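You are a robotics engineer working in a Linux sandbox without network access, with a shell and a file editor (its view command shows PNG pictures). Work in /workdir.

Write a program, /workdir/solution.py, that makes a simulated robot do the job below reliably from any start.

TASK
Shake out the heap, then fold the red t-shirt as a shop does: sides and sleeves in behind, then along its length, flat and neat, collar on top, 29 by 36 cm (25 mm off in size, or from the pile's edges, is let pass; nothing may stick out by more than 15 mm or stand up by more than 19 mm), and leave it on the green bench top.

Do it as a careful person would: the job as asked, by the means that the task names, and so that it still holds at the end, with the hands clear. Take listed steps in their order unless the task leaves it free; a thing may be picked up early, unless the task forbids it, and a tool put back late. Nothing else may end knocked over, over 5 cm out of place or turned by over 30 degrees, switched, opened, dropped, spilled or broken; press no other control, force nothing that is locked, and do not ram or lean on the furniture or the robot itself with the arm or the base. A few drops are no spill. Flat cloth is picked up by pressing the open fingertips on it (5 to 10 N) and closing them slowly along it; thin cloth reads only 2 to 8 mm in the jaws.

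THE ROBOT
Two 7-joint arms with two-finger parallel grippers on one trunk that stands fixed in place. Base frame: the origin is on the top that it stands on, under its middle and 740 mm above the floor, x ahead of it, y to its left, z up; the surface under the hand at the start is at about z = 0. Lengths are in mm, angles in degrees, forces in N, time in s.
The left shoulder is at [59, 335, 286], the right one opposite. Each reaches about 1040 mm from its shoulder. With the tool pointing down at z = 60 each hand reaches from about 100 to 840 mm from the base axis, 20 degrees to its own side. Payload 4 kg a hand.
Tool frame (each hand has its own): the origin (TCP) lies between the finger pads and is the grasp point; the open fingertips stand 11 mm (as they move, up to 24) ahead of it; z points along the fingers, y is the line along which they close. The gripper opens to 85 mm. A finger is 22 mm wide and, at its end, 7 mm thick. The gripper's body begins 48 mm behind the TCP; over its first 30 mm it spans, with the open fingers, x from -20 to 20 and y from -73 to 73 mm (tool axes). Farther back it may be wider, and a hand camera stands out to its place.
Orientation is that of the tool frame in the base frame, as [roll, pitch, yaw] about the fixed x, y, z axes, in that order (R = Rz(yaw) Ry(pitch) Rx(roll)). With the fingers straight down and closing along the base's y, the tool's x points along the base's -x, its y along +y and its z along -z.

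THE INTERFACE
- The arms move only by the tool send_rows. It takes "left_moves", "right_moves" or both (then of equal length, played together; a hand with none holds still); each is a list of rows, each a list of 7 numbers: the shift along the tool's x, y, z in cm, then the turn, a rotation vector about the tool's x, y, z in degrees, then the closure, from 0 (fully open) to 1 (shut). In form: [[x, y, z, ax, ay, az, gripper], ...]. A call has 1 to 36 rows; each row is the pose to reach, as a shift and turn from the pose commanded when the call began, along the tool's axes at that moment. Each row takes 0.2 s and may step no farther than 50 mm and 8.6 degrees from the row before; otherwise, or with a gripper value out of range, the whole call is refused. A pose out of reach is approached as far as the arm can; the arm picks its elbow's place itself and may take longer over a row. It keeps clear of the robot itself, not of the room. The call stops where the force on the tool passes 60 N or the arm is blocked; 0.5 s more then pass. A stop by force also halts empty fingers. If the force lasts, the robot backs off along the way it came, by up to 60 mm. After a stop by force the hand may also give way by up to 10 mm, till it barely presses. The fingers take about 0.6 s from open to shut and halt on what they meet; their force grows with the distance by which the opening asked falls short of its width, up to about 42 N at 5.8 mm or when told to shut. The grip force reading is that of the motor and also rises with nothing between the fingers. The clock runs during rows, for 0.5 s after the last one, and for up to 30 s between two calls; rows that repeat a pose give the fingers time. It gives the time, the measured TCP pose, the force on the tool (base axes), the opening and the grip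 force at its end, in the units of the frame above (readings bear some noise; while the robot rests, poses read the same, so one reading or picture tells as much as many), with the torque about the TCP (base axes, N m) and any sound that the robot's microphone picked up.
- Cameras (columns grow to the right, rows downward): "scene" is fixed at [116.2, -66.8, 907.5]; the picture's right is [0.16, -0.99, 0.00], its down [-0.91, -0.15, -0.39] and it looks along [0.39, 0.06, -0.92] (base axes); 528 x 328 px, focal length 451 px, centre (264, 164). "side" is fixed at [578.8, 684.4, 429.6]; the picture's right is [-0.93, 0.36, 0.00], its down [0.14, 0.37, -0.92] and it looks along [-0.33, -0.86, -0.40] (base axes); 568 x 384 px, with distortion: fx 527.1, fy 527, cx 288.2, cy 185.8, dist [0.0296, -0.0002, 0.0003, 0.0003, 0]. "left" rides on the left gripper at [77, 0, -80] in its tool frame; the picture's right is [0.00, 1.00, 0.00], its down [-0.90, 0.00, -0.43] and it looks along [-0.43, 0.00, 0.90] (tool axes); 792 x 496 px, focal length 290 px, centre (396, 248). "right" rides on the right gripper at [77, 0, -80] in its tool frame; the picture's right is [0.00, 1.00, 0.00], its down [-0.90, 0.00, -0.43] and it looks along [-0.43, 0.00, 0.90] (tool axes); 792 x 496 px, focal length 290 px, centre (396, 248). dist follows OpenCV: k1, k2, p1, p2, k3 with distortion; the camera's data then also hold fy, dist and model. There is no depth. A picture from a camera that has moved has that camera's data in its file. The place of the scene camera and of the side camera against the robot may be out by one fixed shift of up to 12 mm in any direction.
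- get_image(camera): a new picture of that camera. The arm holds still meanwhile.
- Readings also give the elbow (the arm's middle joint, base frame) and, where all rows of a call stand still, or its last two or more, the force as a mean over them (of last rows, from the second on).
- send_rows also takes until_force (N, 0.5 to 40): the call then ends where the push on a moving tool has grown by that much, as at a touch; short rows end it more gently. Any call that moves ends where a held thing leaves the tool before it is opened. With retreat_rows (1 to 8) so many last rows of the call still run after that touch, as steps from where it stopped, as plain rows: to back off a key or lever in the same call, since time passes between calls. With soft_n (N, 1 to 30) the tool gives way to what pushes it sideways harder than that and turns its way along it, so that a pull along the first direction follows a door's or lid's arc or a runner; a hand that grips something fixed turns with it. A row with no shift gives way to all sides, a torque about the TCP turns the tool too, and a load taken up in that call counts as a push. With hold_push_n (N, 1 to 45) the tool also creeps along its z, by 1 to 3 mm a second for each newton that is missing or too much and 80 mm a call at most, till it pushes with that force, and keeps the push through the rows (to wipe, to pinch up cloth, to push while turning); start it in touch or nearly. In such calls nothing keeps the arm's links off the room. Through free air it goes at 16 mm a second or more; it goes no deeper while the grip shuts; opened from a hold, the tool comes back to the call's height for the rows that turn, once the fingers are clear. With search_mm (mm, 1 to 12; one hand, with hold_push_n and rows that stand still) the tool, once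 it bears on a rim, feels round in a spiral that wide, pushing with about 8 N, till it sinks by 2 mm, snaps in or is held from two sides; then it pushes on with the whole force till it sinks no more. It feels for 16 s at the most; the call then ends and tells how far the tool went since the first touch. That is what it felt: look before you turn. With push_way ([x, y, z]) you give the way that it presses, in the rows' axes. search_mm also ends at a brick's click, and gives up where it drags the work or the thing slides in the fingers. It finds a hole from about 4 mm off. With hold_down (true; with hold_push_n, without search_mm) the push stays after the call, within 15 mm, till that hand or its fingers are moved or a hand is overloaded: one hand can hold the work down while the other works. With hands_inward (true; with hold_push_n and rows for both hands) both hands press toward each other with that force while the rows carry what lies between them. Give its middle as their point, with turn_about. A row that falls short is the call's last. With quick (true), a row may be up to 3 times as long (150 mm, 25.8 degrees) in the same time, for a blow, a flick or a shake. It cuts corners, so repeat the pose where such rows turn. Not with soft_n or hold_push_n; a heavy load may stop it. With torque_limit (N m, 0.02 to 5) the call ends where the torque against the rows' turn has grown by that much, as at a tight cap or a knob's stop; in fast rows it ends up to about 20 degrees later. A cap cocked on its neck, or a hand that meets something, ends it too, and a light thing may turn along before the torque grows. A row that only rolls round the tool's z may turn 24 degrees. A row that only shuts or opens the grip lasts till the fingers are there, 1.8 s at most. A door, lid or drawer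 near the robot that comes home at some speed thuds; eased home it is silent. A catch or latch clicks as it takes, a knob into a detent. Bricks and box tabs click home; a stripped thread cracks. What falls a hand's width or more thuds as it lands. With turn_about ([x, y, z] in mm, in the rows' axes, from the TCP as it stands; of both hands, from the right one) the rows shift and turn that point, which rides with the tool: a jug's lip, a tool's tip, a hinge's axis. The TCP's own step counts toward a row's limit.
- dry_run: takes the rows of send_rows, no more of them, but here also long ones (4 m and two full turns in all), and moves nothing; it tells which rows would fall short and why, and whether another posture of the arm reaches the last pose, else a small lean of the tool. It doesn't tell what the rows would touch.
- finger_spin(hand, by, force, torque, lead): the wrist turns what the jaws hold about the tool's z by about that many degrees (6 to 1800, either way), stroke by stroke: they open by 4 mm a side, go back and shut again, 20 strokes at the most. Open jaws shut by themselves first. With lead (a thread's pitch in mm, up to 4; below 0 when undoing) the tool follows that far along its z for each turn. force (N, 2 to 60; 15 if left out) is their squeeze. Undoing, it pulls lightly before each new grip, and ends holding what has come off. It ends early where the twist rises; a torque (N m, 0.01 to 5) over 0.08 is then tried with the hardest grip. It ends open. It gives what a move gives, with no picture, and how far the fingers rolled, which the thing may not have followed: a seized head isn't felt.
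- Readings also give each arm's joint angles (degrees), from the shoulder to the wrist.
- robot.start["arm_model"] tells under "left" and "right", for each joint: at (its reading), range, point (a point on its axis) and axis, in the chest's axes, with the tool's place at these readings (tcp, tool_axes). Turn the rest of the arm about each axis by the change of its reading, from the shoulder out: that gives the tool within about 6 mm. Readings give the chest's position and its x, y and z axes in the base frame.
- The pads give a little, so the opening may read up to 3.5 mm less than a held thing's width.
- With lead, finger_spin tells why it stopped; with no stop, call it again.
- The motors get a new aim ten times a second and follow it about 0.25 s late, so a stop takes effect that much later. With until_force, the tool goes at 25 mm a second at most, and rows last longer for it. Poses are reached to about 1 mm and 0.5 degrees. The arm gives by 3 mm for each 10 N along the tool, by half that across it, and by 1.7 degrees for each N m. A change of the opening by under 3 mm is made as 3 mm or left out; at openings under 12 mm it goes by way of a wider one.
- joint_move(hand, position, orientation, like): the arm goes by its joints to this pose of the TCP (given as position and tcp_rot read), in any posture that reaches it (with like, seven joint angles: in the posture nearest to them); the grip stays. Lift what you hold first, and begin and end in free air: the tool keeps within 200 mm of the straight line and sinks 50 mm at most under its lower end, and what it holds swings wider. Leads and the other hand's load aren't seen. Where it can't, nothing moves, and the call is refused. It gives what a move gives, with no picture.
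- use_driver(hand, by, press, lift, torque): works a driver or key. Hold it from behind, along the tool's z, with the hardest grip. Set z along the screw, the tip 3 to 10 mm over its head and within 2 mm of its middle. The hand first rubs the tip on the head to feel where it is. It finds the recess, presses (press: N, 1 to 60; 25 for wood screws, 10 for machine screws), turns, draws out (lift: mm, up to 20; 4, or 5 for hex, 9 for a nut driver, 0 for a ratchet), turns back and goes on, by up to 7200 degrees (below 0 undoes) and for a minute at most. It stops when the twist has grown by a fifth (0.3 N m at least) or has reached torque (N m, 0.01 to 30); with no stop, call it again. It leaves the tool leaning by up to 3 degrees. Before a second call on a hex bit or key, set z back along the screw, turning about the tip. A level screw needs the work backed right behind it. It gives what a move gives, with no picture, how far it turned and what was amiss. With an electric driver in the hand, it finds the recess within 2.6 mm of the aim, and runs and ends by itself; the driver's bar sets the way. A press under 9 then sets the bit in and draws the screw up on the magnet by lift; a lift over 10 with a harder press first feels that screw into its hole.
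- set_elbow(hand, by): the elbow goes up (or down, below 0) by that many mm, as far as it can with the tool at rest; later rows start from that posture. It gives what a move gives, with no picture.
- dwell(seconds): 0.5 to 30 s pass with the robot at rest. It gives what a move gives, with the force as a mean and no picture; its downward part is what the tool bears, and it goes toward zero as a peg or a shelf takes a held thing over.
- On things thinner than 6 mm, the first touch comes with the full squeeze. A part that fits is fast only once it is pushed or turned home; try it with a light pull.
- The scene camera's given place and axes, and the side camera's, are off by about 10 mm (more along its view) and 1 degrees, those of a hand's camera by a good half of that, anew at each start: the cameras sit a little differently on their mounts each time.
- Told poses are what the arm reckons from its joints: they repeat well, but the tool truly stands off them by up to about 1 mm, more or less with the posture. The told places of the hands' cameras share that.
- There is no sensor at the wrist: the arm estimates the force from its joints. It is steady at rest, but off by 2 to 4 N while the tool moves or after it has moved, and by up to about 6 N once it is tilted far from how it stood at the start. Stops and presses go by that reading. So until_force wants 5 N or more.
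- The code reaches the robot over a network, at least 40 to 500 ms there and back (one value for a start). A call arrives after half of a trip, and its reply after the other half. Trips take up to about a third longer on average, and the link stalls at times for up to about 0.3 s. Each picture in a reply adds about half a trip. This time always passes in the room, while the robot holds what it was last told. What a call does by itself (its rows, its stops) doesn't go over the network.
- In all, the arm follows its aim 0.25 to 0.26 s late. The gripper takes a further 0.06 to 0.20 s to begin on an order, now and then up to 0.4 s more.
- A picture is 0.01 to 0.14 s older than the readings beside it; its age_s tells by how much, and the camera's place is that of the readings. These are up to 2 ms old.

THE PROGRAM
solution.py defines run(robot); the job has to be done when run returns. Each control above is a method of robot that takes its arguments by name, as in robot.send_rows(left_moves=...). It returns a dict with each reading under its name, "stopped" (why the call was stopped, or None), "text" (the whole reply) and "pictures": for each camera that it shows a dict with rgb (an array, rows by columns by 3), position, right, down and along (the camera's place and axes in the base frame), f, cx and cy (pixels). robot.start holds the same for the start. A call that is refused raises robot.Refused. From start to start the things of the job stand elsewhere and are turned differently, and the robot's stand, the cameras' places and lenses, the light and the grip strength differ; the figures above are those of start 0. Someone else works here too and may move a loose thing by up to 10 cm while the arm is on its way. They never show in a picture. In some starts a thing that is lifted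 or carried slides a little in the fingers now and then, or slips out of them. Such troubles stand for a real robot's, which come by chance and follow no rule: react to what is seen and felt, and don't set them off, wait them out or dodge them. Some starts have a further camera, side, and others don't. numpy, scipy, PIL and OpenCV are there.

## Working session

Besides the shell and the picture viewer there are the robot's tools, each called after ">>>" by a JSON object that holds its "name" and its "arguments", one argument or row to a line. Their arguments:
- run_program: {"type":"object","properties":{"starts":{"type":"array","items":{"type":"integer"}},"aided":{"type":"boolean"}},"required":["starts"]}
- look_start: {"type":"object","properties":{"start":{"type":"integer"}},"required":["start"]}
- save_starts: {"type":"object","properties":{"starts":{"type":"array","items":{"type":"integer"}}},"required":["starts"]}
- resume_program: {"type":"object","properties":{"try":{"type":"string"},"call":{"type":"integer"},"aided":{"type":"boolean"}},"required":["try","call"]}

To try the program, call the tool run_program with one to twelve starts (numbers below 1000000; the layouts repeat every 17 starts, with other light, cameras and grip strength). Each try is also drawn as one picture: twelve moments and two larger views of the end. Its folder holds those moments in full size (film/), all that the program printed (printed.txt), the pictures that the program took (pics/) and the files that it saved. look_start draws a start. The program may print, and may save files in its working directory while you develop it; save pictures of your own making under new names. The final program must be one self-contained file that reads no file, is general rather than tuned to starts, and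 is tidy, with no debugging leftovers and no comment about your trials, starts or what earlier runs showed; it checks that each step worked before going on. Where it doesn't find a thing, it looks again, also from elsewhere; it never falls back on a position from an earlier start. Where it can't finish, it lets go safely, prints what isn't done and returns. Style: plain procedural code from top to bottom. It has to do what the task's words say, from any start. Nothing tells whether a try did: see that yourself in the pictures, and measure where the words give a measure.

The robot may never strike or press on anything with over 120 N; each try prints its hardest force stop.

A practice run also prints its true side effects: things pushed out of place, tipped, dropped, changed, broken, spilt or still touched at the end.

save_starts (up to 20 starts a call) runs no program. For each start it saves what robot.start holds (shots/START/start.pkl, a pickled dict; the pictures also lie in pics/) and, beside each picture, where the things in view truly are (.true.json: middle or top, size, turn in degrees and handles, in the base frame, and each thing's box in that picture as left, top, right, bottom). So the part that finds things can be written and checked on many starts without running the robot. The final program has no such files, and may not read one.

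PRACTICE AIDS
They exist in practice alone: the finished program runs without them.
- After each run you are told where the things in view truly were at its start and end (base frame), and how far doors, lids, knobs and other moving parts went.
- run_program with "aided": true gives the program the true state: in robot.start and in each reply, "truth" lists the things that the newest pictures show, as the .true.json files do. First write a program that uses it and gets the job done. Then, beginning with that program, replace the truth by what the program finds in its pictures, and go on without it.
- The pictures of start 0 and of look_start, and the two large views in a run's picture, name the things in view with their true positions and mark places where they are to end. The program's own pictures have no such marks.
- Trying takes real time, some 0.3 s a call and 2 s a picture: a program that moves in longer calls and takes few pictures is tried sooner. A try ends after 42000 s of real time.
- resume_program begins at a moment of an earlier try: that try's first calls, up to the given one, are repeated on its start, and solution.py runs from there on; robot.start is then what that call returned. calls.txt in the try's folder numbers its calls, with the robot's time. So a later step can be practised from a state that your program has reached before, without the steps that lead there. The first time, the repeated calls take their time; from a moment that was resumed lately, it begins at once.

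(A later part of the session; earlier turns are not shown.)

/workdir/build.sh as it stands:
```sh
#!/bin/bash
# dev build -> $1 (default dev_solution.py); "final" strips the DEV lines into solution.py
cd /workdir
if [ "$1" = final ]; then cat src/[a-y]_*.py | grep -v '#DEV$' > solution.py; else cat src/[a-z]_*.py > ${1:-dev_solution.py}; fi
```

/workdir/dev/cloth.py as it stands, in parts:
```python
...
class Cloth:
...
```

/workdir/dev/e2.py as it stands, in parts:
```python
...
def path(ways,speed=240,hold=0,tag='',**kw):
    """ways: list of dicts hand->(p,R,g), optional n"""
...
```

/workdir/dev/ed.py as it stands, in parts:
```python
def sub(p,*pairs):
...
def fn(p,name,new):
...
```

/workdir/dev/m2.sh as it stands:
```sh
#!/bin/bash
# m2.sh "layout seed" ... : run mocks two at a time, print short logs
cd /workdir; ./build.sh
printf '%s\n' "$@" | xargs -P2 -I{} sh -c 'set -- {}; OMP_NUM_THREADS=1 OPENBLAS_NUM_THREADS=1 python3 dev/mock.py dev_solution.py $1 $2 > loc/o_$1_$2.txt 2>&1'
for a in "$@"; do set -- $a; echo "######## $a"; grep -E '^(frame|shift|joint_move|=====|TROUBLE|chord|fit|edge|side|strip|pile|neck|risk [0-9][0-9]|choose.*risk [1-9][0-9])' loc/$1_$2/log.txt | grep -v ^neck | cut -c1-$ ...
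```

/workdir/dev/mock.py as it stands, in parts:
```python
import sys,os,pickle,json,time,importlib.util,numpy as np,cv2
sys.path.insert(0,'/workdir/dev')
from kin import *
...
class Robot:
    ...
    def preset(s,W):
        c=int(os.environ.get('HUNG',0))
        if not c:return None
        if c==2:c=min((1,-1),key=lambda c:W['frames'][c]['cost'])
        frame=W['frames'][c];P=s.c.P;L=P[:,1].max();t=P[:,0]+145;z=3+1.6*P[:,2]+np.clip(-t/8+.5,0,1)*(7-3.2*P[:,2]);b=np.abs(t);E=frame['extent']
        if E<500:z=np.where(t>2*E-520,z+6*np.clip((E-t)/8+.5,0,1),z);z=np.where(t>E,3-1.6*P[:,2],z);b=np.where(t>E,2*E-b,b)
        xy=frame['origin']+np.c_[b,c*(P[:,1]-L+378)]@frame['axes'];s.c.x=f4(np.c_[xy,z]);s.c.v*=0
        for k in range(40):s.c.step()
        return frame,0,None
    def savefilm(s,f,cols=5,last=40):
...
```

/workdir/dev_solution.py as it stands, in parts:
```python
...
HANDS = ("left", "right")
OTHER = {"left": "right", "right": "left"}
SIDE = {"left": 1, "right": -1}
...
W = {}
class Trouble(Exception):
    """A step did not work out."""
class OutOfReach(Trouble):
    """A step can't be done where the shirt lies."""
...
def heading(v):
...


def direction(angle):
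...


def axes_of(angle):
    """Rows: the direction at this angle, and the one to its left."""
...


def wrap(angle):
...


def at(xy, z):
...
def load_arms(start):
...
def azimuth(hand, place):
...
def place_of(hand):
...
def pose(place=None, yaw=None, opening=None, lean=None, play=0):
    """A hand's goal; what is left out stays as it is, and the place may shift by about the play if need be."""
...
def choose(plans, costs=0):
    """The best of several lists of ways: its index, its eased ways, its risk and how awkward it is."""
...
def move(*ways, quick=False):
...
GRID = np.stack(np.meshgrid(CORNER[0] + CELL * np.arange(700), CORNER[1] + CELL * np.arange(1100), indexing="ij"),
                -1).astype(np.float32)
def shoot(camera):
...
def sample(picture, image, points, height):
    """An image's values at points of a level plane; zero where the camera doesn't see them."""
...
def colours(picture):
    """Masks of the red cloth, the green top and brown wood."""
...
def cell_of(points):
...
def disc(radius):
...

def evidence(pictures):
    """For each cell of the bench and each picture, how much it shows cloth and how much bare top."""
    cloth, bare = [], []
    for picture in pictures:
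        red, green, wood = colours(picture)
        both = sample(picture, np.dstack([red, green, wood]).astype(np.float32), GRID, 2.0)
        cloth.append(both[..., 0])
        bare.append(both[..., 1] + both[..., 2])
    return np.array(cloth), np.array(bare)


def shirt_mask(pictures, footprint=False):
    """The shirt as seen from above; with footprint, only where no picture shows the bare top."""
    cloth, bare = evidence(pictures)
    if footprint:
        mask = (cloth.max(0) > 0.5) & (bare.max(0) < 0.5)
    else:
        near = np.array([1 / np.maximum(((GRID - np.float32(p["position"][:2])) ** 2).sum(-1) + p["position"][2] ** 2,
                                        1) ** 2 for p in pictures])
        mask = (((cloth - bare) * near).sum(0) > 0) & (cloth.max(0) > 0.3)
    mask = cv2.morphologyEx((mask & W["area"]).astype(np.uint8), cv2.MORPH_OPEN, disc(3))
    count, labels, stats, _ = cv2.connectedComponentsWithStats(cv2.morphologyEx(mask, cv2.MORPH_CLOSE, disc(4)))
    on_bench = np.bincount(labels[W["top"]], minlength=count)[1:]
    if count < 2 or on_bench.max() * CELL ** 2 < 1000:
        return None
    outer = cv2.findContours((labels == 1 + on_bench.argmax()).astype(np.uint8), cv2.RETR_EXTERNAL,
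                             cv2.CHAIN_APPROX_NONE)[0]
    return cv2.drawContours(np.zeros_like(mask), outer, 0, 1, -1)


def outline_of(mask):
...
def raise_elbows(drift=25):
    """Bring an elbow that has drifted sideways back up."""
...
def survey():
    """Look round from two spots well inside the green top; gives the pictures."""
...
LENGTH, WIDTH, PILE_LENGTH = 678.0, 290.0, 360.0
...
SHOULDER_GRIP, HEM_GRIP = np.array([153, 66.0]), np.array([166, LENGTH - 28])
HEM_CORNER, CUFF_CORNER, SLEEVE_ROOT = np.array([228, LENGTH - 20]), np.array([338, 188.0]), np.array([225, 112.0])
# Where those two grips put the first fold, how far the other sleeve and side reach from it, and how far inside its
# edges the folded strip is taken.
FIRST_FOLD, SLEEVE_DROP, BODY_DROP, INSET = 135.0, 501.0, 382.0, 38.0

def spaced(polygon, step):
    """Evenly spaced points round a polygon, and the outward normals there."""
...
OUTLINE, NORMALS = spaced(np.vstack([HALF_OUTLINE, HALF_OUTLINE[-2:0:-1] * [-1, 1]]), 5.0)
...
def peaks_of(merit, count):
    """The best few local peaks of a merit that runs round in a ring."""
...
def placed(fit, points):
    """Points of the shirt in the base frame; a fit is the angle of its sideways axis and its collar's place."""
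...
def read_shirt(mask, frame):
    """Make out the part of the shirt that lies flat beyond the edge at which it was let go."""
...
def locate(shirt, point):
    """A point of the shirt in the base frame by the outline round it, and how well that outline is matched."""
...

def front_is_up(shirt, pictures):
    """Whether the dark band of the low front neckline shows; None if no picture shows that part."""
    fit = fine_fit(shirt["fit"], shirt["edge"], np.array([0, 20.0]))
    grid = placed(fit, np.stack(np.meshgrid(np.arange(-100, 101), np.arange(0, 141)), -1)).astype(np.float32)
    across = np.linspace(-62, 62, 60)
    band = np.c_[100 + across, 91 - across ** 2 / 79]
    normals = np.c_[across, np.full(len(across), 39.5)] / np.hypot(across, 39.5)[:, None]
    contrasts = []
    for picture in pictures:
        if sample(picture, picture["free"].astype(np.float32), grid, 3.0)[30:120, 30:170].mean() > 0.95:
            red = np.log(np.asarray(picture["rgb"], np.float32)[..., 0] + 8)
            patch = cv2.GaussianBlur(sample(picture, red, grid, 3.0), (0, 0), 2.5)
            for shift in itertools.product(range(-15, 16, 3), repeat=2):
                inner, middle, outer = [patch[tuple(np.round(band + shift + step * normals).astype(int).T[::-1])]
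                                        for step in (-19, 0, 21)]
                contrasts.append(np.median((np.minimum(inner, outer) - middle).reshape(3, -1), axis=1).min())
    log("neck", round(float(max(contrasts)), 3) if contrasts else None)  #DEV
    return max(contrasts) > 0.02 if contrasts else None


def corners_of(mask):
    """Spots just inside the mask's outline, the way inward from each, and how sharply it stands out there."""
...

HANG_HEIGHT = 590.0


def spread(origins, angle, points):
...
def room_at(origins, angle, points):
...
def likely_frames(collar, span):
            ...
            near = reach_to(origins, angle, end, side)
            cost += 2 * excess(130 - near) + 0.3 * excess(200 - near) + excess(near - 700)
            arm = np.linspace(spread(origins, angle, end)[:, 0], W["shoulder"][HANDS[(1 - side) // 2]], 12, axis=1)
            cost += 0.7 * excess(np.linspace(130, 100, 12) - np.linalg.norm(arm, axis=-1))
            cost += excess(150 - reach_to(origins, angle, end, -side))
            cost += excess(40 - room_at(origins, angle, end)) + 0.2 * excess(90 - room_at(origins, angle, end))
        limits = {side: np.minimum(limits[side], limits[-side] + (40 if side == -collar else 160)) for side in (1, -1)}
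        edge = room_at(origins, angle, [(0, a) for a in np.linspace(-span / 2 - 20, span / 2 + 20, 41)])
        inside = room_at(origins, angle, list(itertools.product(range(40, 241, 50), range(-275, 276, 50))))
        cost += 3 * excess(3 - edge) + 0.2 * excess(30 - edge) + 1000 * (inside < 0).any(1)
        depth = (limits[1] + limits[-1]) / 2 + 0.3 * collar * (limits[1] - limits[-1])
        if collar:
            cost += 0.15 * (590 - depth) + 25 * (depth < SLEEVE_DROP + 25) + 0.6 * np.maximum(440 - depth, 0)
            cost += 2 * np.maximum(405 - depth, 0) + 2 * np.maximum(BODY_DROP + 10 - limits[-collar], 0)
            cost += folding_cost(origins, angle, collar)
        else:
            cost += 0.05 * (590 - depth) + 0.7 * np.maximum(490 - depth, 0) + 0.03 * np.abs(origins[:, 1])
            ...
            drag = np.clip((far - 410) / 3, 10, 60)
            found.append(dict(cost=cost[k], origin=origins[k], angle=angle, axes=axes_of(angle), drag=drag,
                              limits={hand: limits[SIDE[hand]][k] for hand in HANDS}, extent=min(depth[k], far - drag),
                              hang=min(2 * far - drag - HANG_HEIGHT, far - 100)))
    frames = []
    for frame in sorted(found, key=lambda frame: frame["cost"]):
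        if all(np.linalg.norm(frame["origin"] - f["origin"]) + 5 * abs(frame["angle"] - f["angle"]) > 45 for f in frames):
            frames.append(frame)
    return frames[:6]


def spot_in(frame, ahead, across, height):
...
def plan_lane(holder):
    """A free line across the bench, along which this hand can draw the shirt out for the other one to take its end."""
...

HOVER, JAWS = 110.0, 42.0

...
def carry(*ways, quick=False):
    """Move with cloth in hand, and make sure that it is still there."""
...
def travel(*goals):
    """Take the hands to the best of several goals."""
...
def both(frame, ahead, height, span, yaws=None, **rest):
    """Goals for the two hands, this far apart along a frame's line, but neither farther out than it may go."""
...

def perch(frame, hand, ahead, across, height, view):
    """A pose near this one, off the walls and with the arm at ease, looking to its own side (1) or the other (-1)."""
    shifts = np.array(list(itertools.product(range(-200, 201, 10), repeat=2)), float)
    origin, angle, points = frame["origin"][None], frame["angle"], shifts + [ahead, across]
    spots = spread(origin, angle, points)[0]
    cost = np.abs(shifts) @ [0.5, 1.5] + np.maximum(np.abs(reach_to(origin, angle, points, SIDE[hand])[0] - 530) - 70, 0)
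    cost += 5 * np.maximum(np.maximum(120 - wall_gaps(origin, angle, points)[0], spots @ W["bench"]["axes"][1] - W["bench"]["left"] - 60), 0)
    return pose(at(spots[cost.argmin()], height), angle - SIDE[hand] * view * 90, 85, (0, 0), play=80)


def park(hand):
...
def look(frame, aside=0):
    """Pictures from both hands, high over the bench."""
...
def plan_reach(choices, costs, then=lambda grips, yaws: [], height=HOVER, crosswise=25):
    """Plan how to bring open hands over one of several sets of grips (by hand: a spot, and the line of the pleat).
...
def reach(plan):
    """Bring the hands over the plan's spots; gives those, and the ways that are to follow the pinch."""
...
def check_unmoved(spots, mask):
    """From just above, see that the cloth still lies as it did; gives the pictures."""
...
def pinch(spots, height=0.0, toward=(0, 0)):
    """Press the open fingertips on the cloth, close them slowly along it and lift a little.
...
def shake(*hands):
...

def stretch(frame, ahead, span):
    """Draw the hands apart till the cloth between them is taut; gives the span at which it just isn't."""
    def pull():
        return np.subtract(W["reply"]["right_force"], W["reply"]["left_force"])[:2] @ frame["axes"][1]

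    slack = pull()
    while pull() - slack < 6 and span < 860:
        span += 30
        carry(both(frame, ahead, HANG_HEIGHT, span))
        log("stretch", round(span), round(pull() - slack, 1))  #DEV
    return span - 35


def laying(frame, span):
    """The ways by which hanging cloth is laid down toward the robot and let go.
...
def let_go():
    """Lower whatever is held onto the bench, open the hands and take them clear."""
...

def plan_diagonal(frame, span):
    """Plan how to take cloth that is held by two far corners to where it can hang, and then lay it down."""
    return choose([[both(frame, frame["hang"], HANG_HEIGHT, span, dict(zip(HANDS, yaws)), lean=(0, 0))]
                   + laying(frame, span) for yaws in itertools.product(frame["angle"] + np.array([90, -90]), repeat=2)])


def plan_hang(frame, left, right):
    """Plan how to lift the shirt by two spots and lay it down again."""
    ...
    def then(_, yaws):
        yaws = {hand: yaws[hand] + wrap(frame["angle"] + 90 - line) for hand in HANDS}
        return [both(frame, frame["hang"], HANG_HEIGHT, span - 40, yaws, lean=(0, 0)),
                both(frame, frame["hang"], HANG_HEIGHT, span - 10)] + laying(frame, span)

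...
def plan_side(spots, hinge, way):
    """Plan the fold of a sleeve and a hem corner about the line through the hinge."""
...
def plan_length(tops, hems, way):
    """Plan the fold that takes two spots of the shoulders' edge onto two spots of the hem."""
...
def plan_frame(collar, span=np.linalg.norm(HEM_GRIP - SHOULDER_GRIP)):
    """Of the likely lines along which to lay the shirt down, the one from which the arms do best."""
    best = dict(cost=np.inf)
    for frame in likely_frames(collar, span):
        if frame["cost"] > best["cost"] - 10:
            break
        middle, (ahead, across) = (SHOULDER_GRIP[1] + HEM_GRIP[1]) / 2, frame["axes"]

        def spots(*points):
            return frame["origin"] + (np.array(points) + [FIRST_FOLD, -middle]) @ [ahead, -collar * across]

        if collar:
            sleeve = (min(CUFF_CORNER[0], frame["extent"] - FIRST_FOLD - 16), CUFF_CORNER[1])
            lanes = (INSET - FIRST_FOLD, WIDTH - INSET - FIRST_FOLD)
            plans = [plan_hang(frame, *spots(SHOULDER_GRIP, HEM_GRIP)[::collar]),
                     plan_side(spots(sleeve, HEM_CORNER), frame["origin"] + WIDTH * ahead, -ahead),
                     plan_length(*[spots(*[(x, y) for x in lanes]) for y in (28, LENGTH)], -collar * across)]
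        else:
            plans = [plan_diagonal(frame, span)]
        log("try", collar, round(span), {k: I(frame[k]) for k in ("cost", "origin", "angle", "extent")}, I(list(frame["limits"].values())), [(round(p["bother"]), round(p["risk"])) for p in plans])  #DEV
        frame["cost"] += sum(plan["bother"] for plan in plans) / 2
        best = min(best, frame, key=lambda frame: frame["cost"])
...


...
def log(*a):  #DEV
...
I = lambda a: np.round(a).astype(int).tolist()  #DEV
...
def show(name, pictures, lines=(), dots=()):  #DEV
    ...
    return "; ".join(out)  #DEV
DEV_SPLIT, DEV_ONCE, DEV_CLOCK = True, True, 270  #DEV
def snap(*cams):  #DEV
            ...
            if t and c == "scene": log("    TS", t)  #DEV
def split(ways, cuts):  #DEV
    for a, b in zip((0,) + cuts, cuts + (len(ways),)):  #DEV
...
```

View /workdir/v/b.png

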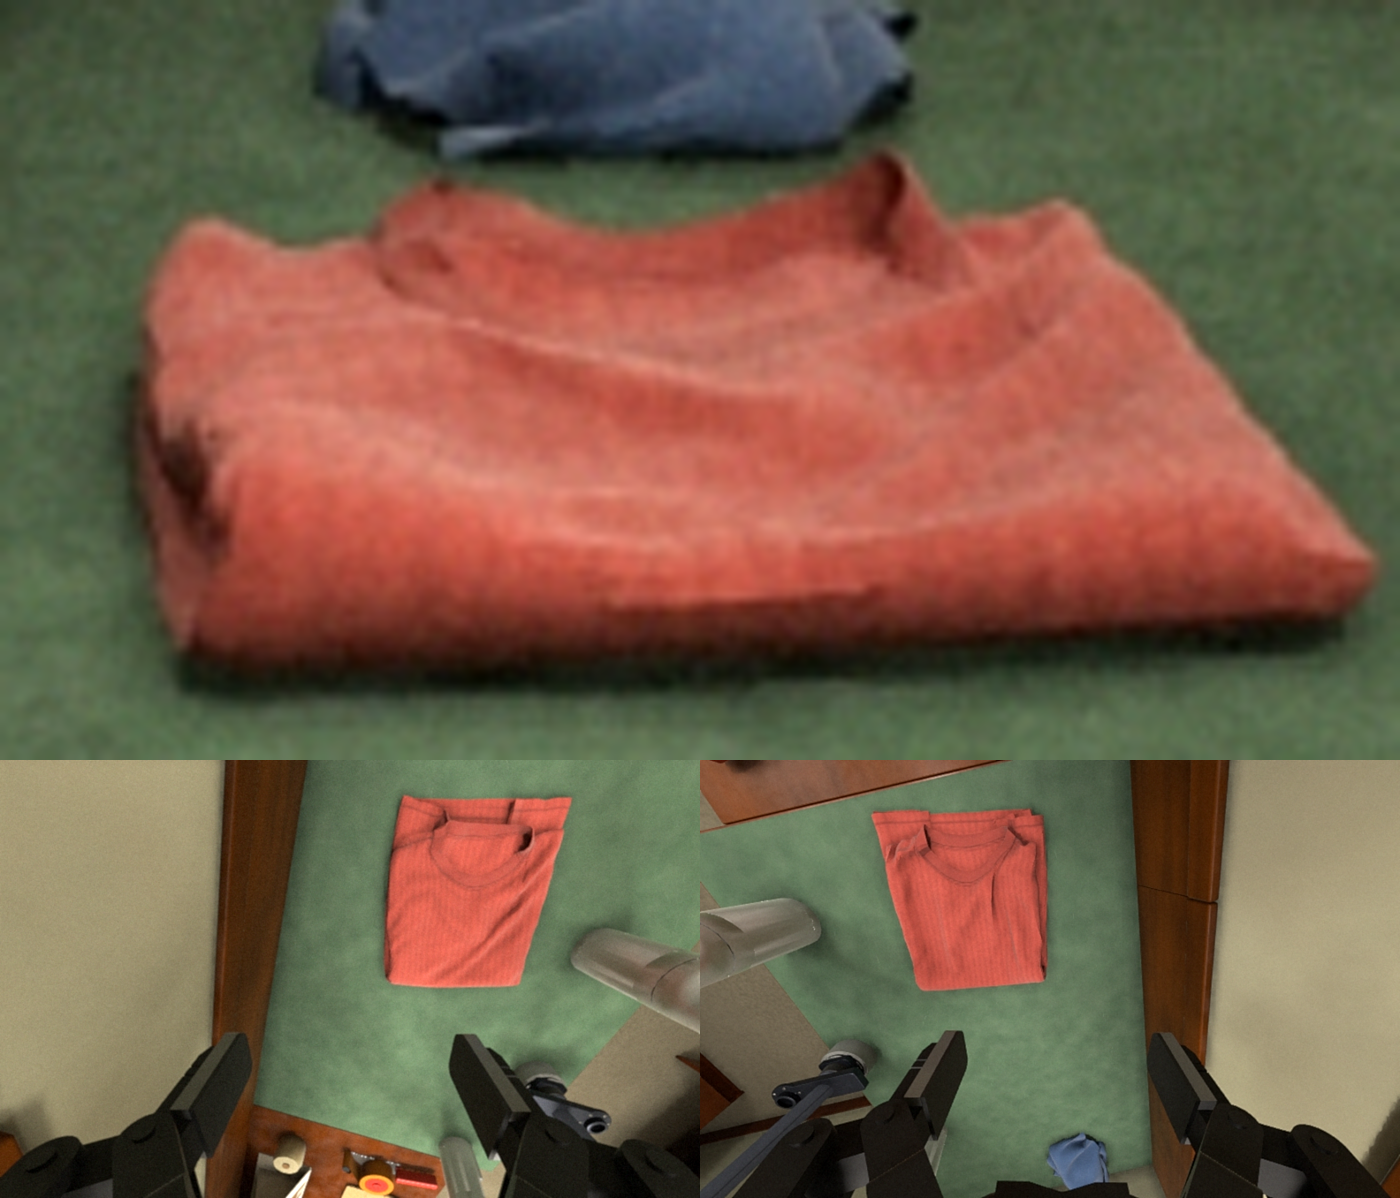

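```bash
cd /workdir && cat > src/e_steps.py <<'E'


# ---------------------------------------------------------------- shaking out

def corner_again(spot, pictures):
    """With a picture from just above it, find the corner at a spot once more."""
    mask = shirt_mask(pictures, footprint=True)
    if mask is not None:
        spots, _, sharpness = corners_of(mask)
        apart = np.linalg.norm(spots - spot, axis=1)
        k = (apart - 250 * sharpness).argmin()
        show("corner", pictures[-1:], [outline_of(mask)], [spot, spots[k]])  #DEV
        if apart[k] < 130:
            return spots[k]
    raise Trouble("the shirt is not where it was seen")


def take_heap(pictures, wanted):
    """Pinch a corner that stands out of the heap, or one of those wanted for each hand; gives the hand."""
    mask = shirt_mask(pictures, footprint=True)
    if mask is None:
        raise Trouble("the shirt is not in view")
    spots, inward, sharpness = corners_of(mask)
    merit = sharpness - np.maximum(70 - W["room"][cell_of(spots)], 0) / 100
    options = {hand: [(np.linalg.norm(spots - wanted[hand], axis=1) - 150 * merit).argmin()] if wanted
               else peaks_of(merit, 4) for hand in HANDS}
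    costs = {hand: 0.1 * np.abs(np.linalg.norm(spots[picks] - W["shoulder"][hand], axis=1) - 450) - 100 * merit[picks]
             for hand, picks in options.items()}
    hand = min(HANDS, key=lambda hand: costs[hand].min())
    travel({hand: pose(at(place_of(hand), 330), lean=(0, 0), play=60), OTHER[hand]: park(OTHER[hand])})
    choices = [{hand: (spots[k], inward[k])} for k in options[hand]]
    spots, _ = reach(plan_reach(choices, costs[hand], height=190, crosswise=10))
    pinch({hand: corner_again(spots[hand], pictures + check_unmoved(spots, mask))}, 1.0 if wanted else 3.0)
    return hand


def take_tail(holder, height):
    """Shake the shirt from one hand, draw it out along the lane, and pinch its far end with the other hand."""
    lane, hand, side = W["lanes"][holder], OTHER[holder], SIDE[holder]
    W["middle"] = lane["origin"]  #DEV
    top, end = spot_in(lane, 0, -side * 200, 850), spot_in(lane, 0, side * 420, height)
    carry({holder: pose(at(place_of(holder), max(place_of(holder)[2], 300)), play=40), hand: park(hand)},
          {holder: pose(top, azimuth(holder, top), lean=(0, 0), play=60)})
    shake(holder)
    raise_elbows(50)
    halfway = at((top + end) / 2, height + 90)
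    carry({holder: pose(halfway, azimuth(holder, halfway), play=40)},
          {holder: pose(end, azimuth(holder, end), play=60), hand: perch(lane, hand, 0, -side * 170, 380, -1)})
    pictures, end = [shoot(hand)], place_of(holder)[:2]
    mask = shirt_mask(pictures)
    if mask is None:
        raise Trouble("the shirt's end is not in view")
    spots, inward, sharpness = corners_of(mask)
    k = ((end - spots) @ lane["axes"][1] * side + 250 * sharpness).argmax()
    show("tail", pictures, [outline_of(mask)], [spots[k]])  #DEV
    line = heading(end - spots[k])
    reach(plan_reach([{hand: (spots[k], line + np.clip(wrap(inward[k] - line), -50, 50))}], [0], crosswise=10))
    pinch({hand: corner_again(spots[k], pictures + [shoot(hand)])}, 1.0)
    return np.linalg.norm(place_of(hand) - place_of(holder))


def shake_out(pictures, wanted=None):
    """Work from end to end of the shirt till it hangs by two far corners, and lay it down; gives where."""
    holder = take_heap(pictures, wanted)
    for turn, enough in enumerate((620, 540, 500, 0)):
        span = take_tail(holder, 400 if turn else 180)
        log("chord", round(span), W["reply"][holder + "_gripper_width"])  #DEV
        if span > enough and (turn or W["reply"][holder + "_gripper_width"] < 5.5):
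            frame = W["diagonals"][0]
            carry(*plan_diagonal(frame, span, DIAGONALS[0])["ways"][:2])
            span = stretch(frame, span - 10)
            if span > 560 or not enough:
                frame = W["diagonals"][int(span < DIAGONALS[1] + 20)]
                carry(hanging(frame, span - 25))
                shake(*HANDS)
                move(*laying(frame, span))
                return frame
        travel(both(W["lanes"][holder], 0, 250, min(span - 60, 400), lean=(0, 0), play=60))
        move({holder: pose(place_of(holder) + [0, 0, 4], opening=70), "rows": 3})
        holder = OTHER[holder]


# ---------------------------------------------------------------- folding

def open_side(shirt, mask):
    """The side by which the shirt is best lifted: the grips at its top and hem, where the collar will then lie, and
    whether the grips are on the line of the fold."""
    spots, _, sharpness = corners_of(mask)
    inner = cv2.erode(mask, disc(8))

    def corner_near(point):
        return spots[np.argmin(np.linalg.norm(spots - placed(shirt["fit"], point), axis=1) - 150 * sharpness)]

    options = []
    for side in (1, -1):
        (top, top_seen), (hem, hem_seen) = [locate(shirt, p * [side, 1]) for p in (SHOULDER_GRIP, HEM_GRIP)]
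        top_seen, hem_seen = top_seen * inner[cell_of(top)], hem_seen * inner[cell_of(hem)]
        cuff = corner_near(CUFF_CORNER * [side, 1])
        top = top if top_seen > 0.5 else cuff
        hem = hem if hem_seen > 0.5 else corner_near(HEM_CORNER * [side, 1])
        turn = wrap(W["frames"][-side]["angle"] + 90 - heading((hem - top) * side))
        log("side", side, round(top_seen, 2), round(hem_seen, 2), "turn", round(turn))  #DEV
        if np.linalg.norm(top - hem) > 300 and abs(turn) < 125:
            options.append(dict(top=top, hem=hem, cuff=cuff, collar=-side, merit=top_seen + hem_seen - abs(turn) / 150,
                                exact=min(top_seen, hem_seen) > 0.5 and shirt["share"] > 0.75))
    if not options:
        raise OutOfReach("no side of the shirt lies open")
    return max(options, key=lambda option: option["merit"])


def hang_by_side(side, mask):
    """Lift the shirt by one side, shake it and lay it on its other face, with that side folded in; gives where."""
    frame, span = W["frames"][side["collar"]], np.linalg.norm(side["top"] - side["hem"])
    show("hang", W["pictures"], [outline_of(mask), placed(W["shirt"]["fit"], OUTLINE)], [side["top"], side["hem"]])  #DEV
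    spots, ways = reach(plan_hang(frame, *(side["top"], side["hem"])[::side["collar"]]))
    check_unmoved(spots, mask)
    pinch(spots)
    carry(*ways[:2])
    shake(*HANDS)
    move(*laying(frame, span + 8 if side["exact"] else stretch(frame, span - 10)))
    return frame


def folded_edge(shirt, frame, leeway):
    """If one side lies folded in as it should: which side is still open, the two ends of the folded edge, and how
    much nearer to the middle it is than half the width."""
    fit = shirt["fit"]
    side = np.sign(direction(fit[0]) @ frame["axes"][0])
    across, down = ((shirt["near"] - fit[1:]) @ axes_of(fit[0]).T).T
    middle = (down > 90) & (down < LENGTH - 40)
    if middle.sum() < 70:
        return None
    edge = np.polyfit(down[middle], across[middle], 1)
    ends = np.array([(np.polyval(edge, d), d) for d in (SHOULDER_GRIP[1], HEM_GRIP[1])])
    off, bow = ends[:, 0] * side + WIDTH / 2, np.abs(across - np.polyval(edge, down))[middle].max()
    log("edge", I(off), "bow", round(bow), "share", round(shirt["share"], 2))  #DEV
    if shirt["share"] < 0.8 or max(np.abs(off - 4).max(), np.ptp(off), 1.5 * bow) > 22 + leeway:
        return None
    return side, placed(fit, ends), off.mean()


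def fold_side(shirt, edge, mask):
    """Fold the open side and its sleeve in, parallel to the folded one."""
    side, ends, off = edge
    way = direction(heading(ends[1] - ends[0]) + 90 * side)
    sleeve = np.linspace(*[locate(shirt, point * [side, 1])[0] for point in (SLEEVE_ROOT, CUFF_CORNER)], 40)
    spots = np.array([sleeve[np.nonzero(mask[cell_of(sleeve - 16 * way)])[0].max(initial=0)],
                      locate(shirt, HEM_CORNER * [side, 1])[0]])
    show("fold", W["pictures"], [outline_of(mask), placed(shirt["fit"], OUTLINE)], spots)  #DEV
    spots, ways = reach(plan_side(spots, ends[0] - way * (WIDTH - 4 - off / 3), way))
    check_unmoved(spots, mask)
    pinch(spots, 0, way)
    carry(*ways[:3])
    move(*ways[3:])


def measure(mask, toward):
    """The box round the folded shirt: its axes (the first one nearest to toward), the outline in them, its bounds."""
    points = spaced(outline_of(mask), 4.0)[0]
    angles = heading(toward) + np.arange(-20, 20, 0.25)
    angle = min(angles, key=lambda a: np.prod(np.diff(np.percentile(points @ axes_of(a).T, [6, 94], axis=0), axis=0)))
    points = points @ axes_of(angle).T
    return axes_of(angle), points, np.percentile(points, [6, 94], axis=0)


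def is_neat(mask, down, length, leeway):
    """Whether the folded shirt has about this length and the right width, with nothing sticking out at its sides."""
    _, points, (low, high) = measure(mask, down)
    out = max(low[1] - points[:, 1].min(), points[:, 1].max() - high[1])
    log("strip" if length > 500 else "pile", I((np.ptp(points[:, 0]), high[1] - low[1])), I(low - points.min(0)), I(points.max(0) - high), "widths", [round(np.ptp(np.r_[0, np.diff(points[np.abs(points[:, 0] - high[0] + a) < 12, 1]).cumsum()])) for a in range(int(high[0] - low[0]) - 70, 0, -70)])  #DEV
    return max(abs(np.ptp(points[:, 0]) - length) - 24, abs(high[1] - low[1] - WIDTH) - 22, out - 14) < leeway


def hem_of(pictures, axes, lanes, guess):
    """How far along each of two lanes of the strip its hem is; the guess, where the pictures don't show it."""
    along, found = np.arange(guess.min() - 70, guess.max() + 110), np.full(2, np.nan)
    for k, lane in enumerate(lanes):
        grid = (np.stack(np.meshgrid(along, lane + np.arange(-28, 41, 4) * (1 - 2 * k)), -1) @ axes).astype(np.float32)
        cloth, bare = evidence(pictures, grid, 4.0)
        ends = [along[4:-4][row].mean() for row in np.vstack((cloth[..., :-8] > 0.5) & (bare[..., 8:] > 0.5))
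                if row.any()]
        if len(ends) > 3:
            found[k] = np.median(ends) - guess[k]
    return guess + np.where(np.isnan(found), np.nansum(found), found)


def fold_length(pictures, mask, down):
    """Roll the collar end over till the shoulders lie on the hem, which may slide on as it does; pat the bend."""
    axes, points, (low, high) = measure(mask, down)
    shoulders, waist = [points[np.abs(points[:, 0] - along) < 25, 1] for along in (low[0] + 80, high[0] - 60)]
    lanes = np.array([shoulders.min() + INSET, shoulders.max() - INSET])
    tops = np.array([(points[np.abs(points[:, 1] - lane) < 8, 0].min(), lane) for lane in lanes])
    lanes += (waist.min() + waist.max()) / 2 - lanes.mean()
    hem = first = hem_of(pictures, axes, lanes, np.full(2, high[0]))
    show("fold", pictures, [outline_of(mask)], np.vstack([tops, np.c_[hem, lanes]]) @ axes)  #DEV
    spots, ways = reach(plan_length(tops @ axes, np.c_[hem, lanes] @ axes, axes[0]))

    def moved(way, lift=0):
        return dict(way, **{hand: way[hand] + np.r_[slide * axes[0], lift, np.zeros(5)]
                            for hand, slide in zip(spots, hem - first)})

    check_unmoved(spots, mask)
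    pinch(spots, 2.4, axes[0])
    carry(*ways[:2])
    for attempt in range(5):
        before, hem = hem, hem_of([shoot(hand) for hand in HANDS], axes, lanes, hem)
        log("hem slid", I(hem - before)); snap("side")  #DEV
        if attempt == 4 or attempt and np.abs(hem - before).max() < 7:
            break
        carry(moved(ways[1], 12 * attempt), moved(ways[2]))
    hem = before + np.clip(hem - before, -7, 7)
    move(*[moved(way) for way in ways[3:]])
    snap("side", "scene")  #DEV
    corners = np.c_[hem - BEND_TO_HEM, lanes + [-12, 12]] @ axes
    with contextlib.suppress(Trouble):
        move(*[{hand: pose(at(corner, height), opening=26) for hand, corner in zip(spots, corners)}
               for height in (75, 10, HOVER)])
    pats(spots, hem, lanes, axes)  #DEV


# ---------------------------------------------------------------- the job

def find_shirt(pictures, frame):
    """The shirt's mask and the pictures that show it, from farther to either side if need be."""
    for aside in (300, -300, None):
        mask = shirt_mask(pictures)
        if mask is not None:
            return mask, pictures
        if aside:
            pictures = look(frame, aside)
    raise Trouble("the shirt is not in view")


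def take_step(job, mask, pictures, leeway):
    """Do what the shirt's state calls for; the job notes where it was laid, how often it is folded, how sure it is
    that its front is up, and how often it was hung up or could not be handled."""
    if job["folds"] and job["stuck"] < 2 and is_neat(mask, job["down"], LENGTH, 8 + leeway):
        job["folds"] = 2
        return fold_length(pictures, mask, job["down"])
    shirt = read_shirt(mask, job["frame"]) if job["laid"] and job["stuck"] < 2 and job["hangs"] < 7 else None
    W["shirt"] = shirt  #DEV
    job["folds"], wanted = 0, None
    if shirt:
        edge, band = folded_edge(shirt, job["frame"], leeway / 2), neckline(shirt, pictures)
        if edge and band is None:
            band = neckline(shirt, look(job["frame"], (shirt["fit"][1:] - job["frame"]["origin"]) @ job["frame"]["axes"][1] / 2))
        front = job["front"] + (0.001 if band is None else band)
        log("front", round(front, 3))  #DEV
        if edge and front < 0 and job["stuck"] < 1:
            job.update(folds=1, down=direction(shirt["fit"][0] + 90))
            return fold_side(shirt, edge, mask)
        side = open_side(shirt, mask)
        if W["frames"][side["collar"]]["cost"] < W["frames"][-side["collar"]]["cost"] + DEV_PICKY + 3 * leeway:
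            job["frame"], job["hangs"] = hang_by_side(side, mask), job["hangs"] + (1 if side["exact"] else 2)
            job["front"] = 0 if band is None else -np.clip(front, -0.02, 0.02) / 2
            return None
        wanted = dict(zip(HANDS[::side["collar"]], (side["hem"], side["cuff"])))
    show("no fit", pictures, [outline_of(mask)])  #DEV
    job.update(laid=False, hangs=0, front=0)
    job.update(frame=shake_out(pictures, wanted), laid=True)


def fold_shirt(pictures):
    """Look and take a step till the shirt is folded; gives what is still amiss.

    An untidy fold is begun anew while there is time for that; later, a round is carried through as it comes.
    """
    job = dict(frame=W["diagonals"][0], laid=False, folds=0, down=np.zeros(2), front=0, hangs=0, stuck=0)
    if hasattr(type(W["robot"]), "preset") and (preset := W["robot"].preset(W)): job.update(frame=preset, laid=True); pictures = None  #DEV
    while job["stuck"] < 5:
        late, frame = W["reply"]["clock"] > PATIENCE, job["frame"]
        try:
            if W["reply"]["clock"] > DEV_CLOCK and not job["folds"]: break  #DEV
            aside = 175 * job["down"] @ frame["axes"][1] if job["folds"] == 2 else 0
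            mask, pictures = find_shirt(pictures or look(frame, aside), frame)
            W["pictures"] = pictures; snap("side", "scene") if job["laid"] else None; log("=====", {k: job[k] for k in ("folds", "hangs", "stuck")}, W["reply"]["clock"]); show(f"folds {job['folds']}", pictures, [outline_of(mask)]) if job["folds"] == 2 else None  #DEV
            if job["folds"] == 2 and np.ptp(outline_of(mask) @ job["down"]) < 450:
                pile = shirt_mask(pictures, footprint=True, height=8.0)
                if pile is not None and is_neat(pile, job["down"], PILE_LENGTH, 0):
                    return None
                if late or DEV_ONCE:
                    break
            if W["reply"]["clock"] > 1.7 * PATIENCE and not job["folds"]:
                break
            take_step(job, mask, pictures, 25 if late else 12 * DEV_ONCE)
            job["stuck"] = 0
        except (Trouble, W["robot"].Refused) as trouble:
            log("TROUBLE", trouble)  #DEV
            job["stuck"] += 1 if isinstance(trouble, OutOfReach) else 0.5
            let_go()
        pictures = None
    return ("the shirt is not folded", "the shirt is not folded along its length",
            "the folded shirt is not as neat as asked")[job["folds"]]


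def run(robot):
    W.clear()
    W.update(robot=robot, reply=robot.start, cast={}, fix={})
    load_arms(robot.start)
    try:
        pictures = survey()
        W["lanes"] = {hand: plan_lane(hand) for hand in HANDS}
        W["frames"] = {collar: plan_frame(collar) for collar in (1, -1)}
        W["diagonals"] = [plan_frame(0, span) for span in DIAGONALS]
        amiss = fold_shirt(pictures)
    except (Trouble, robot.Refused) as trouble:
        amiss = f"the shirt is not folded ({trouble})"
    print(f"Not done: {amiss}." if amiss else "The shirt is shaken out and folded.")
E
cat > /tmp/e.py <<'E'
import sys;sys.path.insert(0,'/workdir/dev')
from ed import *
fn('b_vision.py','evidence','''
def evidence(pictures, points=GRID, height=2.0):
    """For each picture and each cell of the bench, how much it shows cloth and how much bare top."""
    seen = []
    for picture in pictures:
        red, green, wood = colours(picture)
        seen.append(sample(picture, np.dstack([red, green | wood]).astype(np.float32), points, height))
    return np.moveaxis(seen, -1, 0)
''')
sub('b_vision.py',('def shirt_mask(pictures, footprint=False):','def shirt_mask(pictures, footprint=False, height=2.0):'),
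 ('''    cloth, bare = evidence(pictures)
    if footprint:''','''    cloth, bare = evidence(pictures, GRID, height)
    if footprint:'''))
sub('c_shirt.py',('''def front_is_up(shirt, pictures):
    """Whether the dark band of the low front neckline shows; None if no picture shows that part."""
''','''def neckline(shirt, pictures):
    """Above zero if the dark band of the low front neckline shows, below if not; None if that part isn't seen."""
    if locate(shirt, np.array([0, 20.0]))[1] < 0.4:
        return None
'''),('return max(contrasts) > 0.02 if contrasts else None','return max(contrasts) - 0.02 if contrasts else None'),
('''# Where those two grips put the first fold, how far the other sleeve and side reach from it, and how far inside its
# edges the folded strip is taken.
FIRST_FOLD, SLEEVE_DROP, BODY_DROP, INSET = 135.0, 501.0, 382.0, 38.0''','''# Where those two grips put the first fold, how far the other sleeve and side reach from it, how far inside its edges
# the folded strip is taken, and how far from the hem the top of the last bend lies.
FIRST_FOLD, SLEEVE_DROP, BODY_DROP, INSET, BEND_TO_HEM = 135.0, 501.0, 382.0, 38.0, 295.0'''),
('HANG_HEIGHT = 590.0','''HANG_HEIGHT = 590.0
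# How far apart the hands may be when they hold two far corners.
DIAGONALS = (790, 700)'''),
('''        inside = room_at(origins, angle, list(itertools.product(range(40, 241, 50), range(-275, 276, 50))))''',
'''        inside = room_at(origins, angle, [(b, a * (span - b) / 14) for b in range(40, 241, 50) for a in range(-7, 8)])'''))
sub('d_hands.py',('HOVER, JAWS = 110.0, 42.0','HOVER, JAWS, PATIENCE = 110.0, 42.0, 520.0'),
('''def perch(frame''','''def hanging(frame, span, yaws=None, **rest):
    return both(frame, frame["hang"], HANG_HEIGHT, span, yaws, **rest)


def perch(frame'''),('def stretch(frame, ahead, span):','def stretch(frame, span):'),('carry(both(frame, ahead, HANG_HEIGHT, span))','carry(hanging(frame, span))'))
fn('d_plans.py','plan_diagonal','''
def plan_diagonal(frame, held, span):
    """Plan how to take cloth that is held by two far corners to where it can hang, stretch it and lay it down."""
    return choose([[hanging(frame, held - 50, dict(zip(HANDS, yaws)), lean=(0, 0)), hanging(frame, held - 10),
                    hanging(frame, span)] + laying(frame, span)
                   for yaws in itertools.product(frame["angle"] + np.array([90, -90]), repeat=2)])
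''')
sub('d_plans.py',('''        return [both(frame, frame["hang"], HANG_HEIGHT, span - 40, yaws, lean=(0, 0)),
                both(frame, frame["hang"], HANG_HEIGHT, span - 10)] + laying(frame, span)''','''        return [hanging(frame, span - 40, yaws, lean=(0, 0)), hanging(frame, span - 10)] + laying(frame, span)'''),('plan_diagonal(frame, span)]','plan_diagonal(frame, 620, span)]'))
s=open('/workdir/src/z_dev.py').read()
s=s[:s.index('def split(')].replace('DEV_SPLIT, DEV_ONCE, DEV_CLOCK = True, True, 270','DEV_PICKY, DEV_ONCE, DEV_CLOCK = 35, True, 330')+'''def pats(spots, hem, lanes, axes):  #DEV
    snap("side", "scene")  #DEV
    for name, back, out, z in (("edge", 300, 26, 6), ("inner", 295, -40, 8), ("shoulder", 5, -22, 14)):  #DEV
        with contextlib.suppress(Trouble):  #DEV
            log("pat", name); move(*[{h: pose(at(c, height)) for h, c in zip(spots, np.c_[hem - back, lanes + [-out, out]] @ axes)} for height in (75, z, 75)]); snap("side")  #DEV
'''
open('/workdir/src/z_dev.py','w').write(s)
s=open('/workdir/dev/mock.py').read()
s=s.replace("t=P[:,0]+145;","t=P[:,0]+135;").replace("2*E-520","2*E-501").replace("c*(P[:,1]-L+378)","c*(P[:,1]-L+358)").replace("return frame,0,None","return frame")
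open('/workdir/dev/mock.py','w').write(s)
E
python3 /tmp/e.py && ./build.sh && python3 -m pyflakes dev_solution.py 2>/dev/null | head; grep -n "def preset" -A8 dev/mock.py | cut -c1-260; python3 -c "
import sys;sys.path.insert(0,'dev');import cloth as C,numpy as np;c=C.Cloth();print(c.P[:,:2].min(0),c.P[:,:2].max(0))"
```

```text
174:    def preset(s,W):
175-        c=int(os.environ.get('HUNG',0))
176-        if not c:return None
177-        if c==2:c=min((1,-1),key=lambda c:W['frames'][c]['cost'])
178-        frame=W['frames'][c];P=s.c.P;L=P[:,1].max();t=P[:,0]+135;z=3+1.6*P[:,2]+np.clip(-t/8+.5,0,1)*(7-3.2*P[:,2]);b=np.abs(t);E=frame['extent']
179-        if E<500:z=np.where(t>2*E-501,z+6*np.clip((E-t)/8+.5,0,1),z);z=np.where(t>E,3-1.6*P[:,2],z);b=np.where(t>E,2*E-b,b)
180-        xy=frame['origin']+np.c_[b,c*(P[:,1]-L+358)]@frame['axes'];s.c.x=f4(np.c_[xy,z]);s.c.v*=0
181-        for k in range(40):s.c.step()
182-        return frame
[-366.    0.] [366. 678.]
```

```bash
cd /workdir && sed -i "s/grep -E '^(frame|shift|joint_move|=====|TROUBLE|chord|fit|edge|side|strip|pile|neck|risk \[0-9\]\[0-9\]|choose.\*risk \[1-9\]\[0-9\])'/grep -E '^(frame|joint_move|=====|TROUBLE|chord|fit|edge|side|strip|pile|front|hem slid|risk [0-9][0-9])'/" dev/m2.sh && HUNG=2 timeout 560 dev/m2.sh "0 0" "12 0" "3 0" "14 0"
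```

```text
######## 0 0
frame 1 {'cost': 7, 'origin': [175, -148], 'angle': 9, 'extent': 527} [585, 490]
frame -1 {'cost': 38, 'origin': [170, -136], 'angle': 3, 'extent': 503} [550, 520]
frame 0 {'cost': 12, 'origin': [205, -100], 'angle': -6, 'extent': 500} [460, 545]
frame 0 {'cost': 10, 'origin': [165, -184], 'angle': 0, 'extent': 497} [540, 540]
===== {'folds': 0, 'hangs': 0, 'stuck': 0} 24.2
fit [(1427, np.float64(1.0), [189, 251, 227]), (787, np.float64(0.7), [342, 197, -436]), (346, np.float64(0.46), [126, 505, -14])]
edge [18, 22] bow 6 share 1.0
front -0.009
===== {'folds': 1, 'hangs': 0, 'stuck': 0} 40.0
strip [673, 274] [14, 6] [1, 5] widths [264, 265, 268, 267, 274, 279, 275, 274, 271]
hem slid [-1, -2]
hem slid [3, 0]
risk 57 strain 1.6 left short 23 row 3 at [417, -310, 75, 14, 26, 0, 16] q [54, 79, 2, 2, -16, 100, -71]; left joint 4 0 row 2 at [408, -271, 75, 14, 
===== {'folds': 2, 'hangs': 0, 'stuck': 0} 69.0
pile [325, 296] [2, 5] [3, 4] widths [298, 294, 285, 271]
Not done: the folded shirt is not as neat as asked.
clock 69 awake 32 compute 27.2 real 77
######## 12 0
frame 1 {'cost': 43, 'origin': [175, 140], 'angle': 0, 'extent': 490} [530, 530]
frame -1 {'cost': 8, 'origin': [175, 212], 'angle': -12, 'extent': 530} [480, 590]
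frame 0 {'cost': 18, 'origin': [210, 152], 'angle': 3, 'extent': 483} [520, 475]
frame 0 {'cost': 11, 'origin': [190, 164], 'angle': 0, 'extent': 480} [515, 515]
===== {'folds': 0, 'hangs': 0, 'stuck': 0} 26.8
fit [(1424, np.float64(1.0), [-12, 232, -167]), (794, np.float64(0.7), [196, 211, 498]), (326, np.float64(0.46), [52, 502, 63])]
edge [18, 21] bow 5 share 1.0
front -0.008
===== {'folds': 1, 'hangs': 0, 'stuck': 0} 42.8
strip [671, 265] [11, 5] [2, 2] widths [260, 262, 265, 264, 265, 268, 267, 268, 253]
hem slid [0, 2]
hem slid [0, 0]
risk 11 strain 2.0 right short 6 row 2 at [296, 339, 75, 172, 26, -7, 1] q [71, 80, -20, 2, 21, 101, 101]; right joint 4 0 row 2 at [296, 339, 75, 172
===== {'folds': 2, 'hangs': 0, 'stuck': 0} 75.9
pile [349, 286] [2, 3] [9, 3] widths [279, 287, 287, 283]
The shirt is shaken out and folded.
68.0 right SHORT 9 [ 71.  74.   1.  14.   1.  94. 101.]
clock 76 awake 35 compute 23.8 real 72
######## 3 0
frame 1 {'cost': 222, 'origin': [100, 164], 'angle': -6, 'extent': 388} [380, 420]
frame -1 {'cost': 206, 'origin': [100, 152], 'angle': -6, 'extent': 428} [380, 440]
frame 0 {'cost': 133, 'origin': [135, 128], 'angle': 6, 'extent': 370} [410, 330]
frame 0 {'cost': 95, 'origin': [85, 164], 'angle': -9, 'extent': 412} [370, 455]
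===== {'folds': 0, 'hangs': 0, 'stuck': 0} 24.3
fit [(1193, np.float64(1.0), [-6, 188, -218]), (692, np.float64(0.7), [197, 114, 451]), (335, np.float64(0.46), [58, 438, 36])]
edge [23, 26] bow 6 share 1.0
front -0.002
joint_move left [410, 331, 450, 84, 85, 0, 0] [-1, 4, 0, 74, 0, 99, -84] 49.8
===== {'folds': 1, 'hangs': 0, 'stuck': 0} 49.8
strip [669, 267] [6, 2] [4, 8] widths [247, 261, 264, 269, 265, 270, 267, 270, 271]
hem slid [-1, 8]
hem slid [4, 5]
joint_move left [409, 507, 450, -96, 85, 0, 0] [-27, 9, 0, 68, 0, 99, 123] 88.0
===== {'folds': 2, 'hangs': 0, 'stuck': 0} 89.7
pile [321, 298] [1, 3] [8, 6] widths [281, 296, 299, 295]
Not done: the folded shirt is not as neat as asked.
clock 90 awake 38 compute 43.9 real 98
######## 14 0
frame 1 {'cost': 201, 'origin': [120, 224], 'angle': -3, 'extent': 457} [480, 385]
frame -1 {'cost': 398, 'origin': [120, 284], 'angle': -51, 'extent': 507} [495, 555]
frame 0 {'cost': 84, 'origin': [135, 248], 'angle': -18, 'extent': 425} [505, 345]
frame 0 {'cost': 78, 'origin': [140, 260], 'angle': -9, 'extent': 435} [515, 355]
===== {'folds': 0, 'hangs': 0, 'stuck': 0} 24.4
fit [(1336, np.float64(1.0), [177, 268, 573]), (762, np.float64(0.71), [332, 85, -70]), (338, np.float64(0.46), [113, 474, 283])]
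edge [21, 20] bow 5 share 1.0
front -0.009
===== {'folds': 1, 'hangs': 0, 'stuck': 0} 43.0
strip [670, 272] [9, 5] [3, 2] widths [269, 272, 274, 269, 270, 273, 271, 271, 264]
hem slid [1, 1]
hem slid [6, 6]
===== {'folds': 2, 'hangs': 0, 'stuck': 0} 74.4
pile [311, 299] [2, 4] [2, 7] widths [293, 296, 297, 310]
Not done: the folded shirt is not as neat as asked.
clock 75 awake 32 compute 144.7 real 187
```

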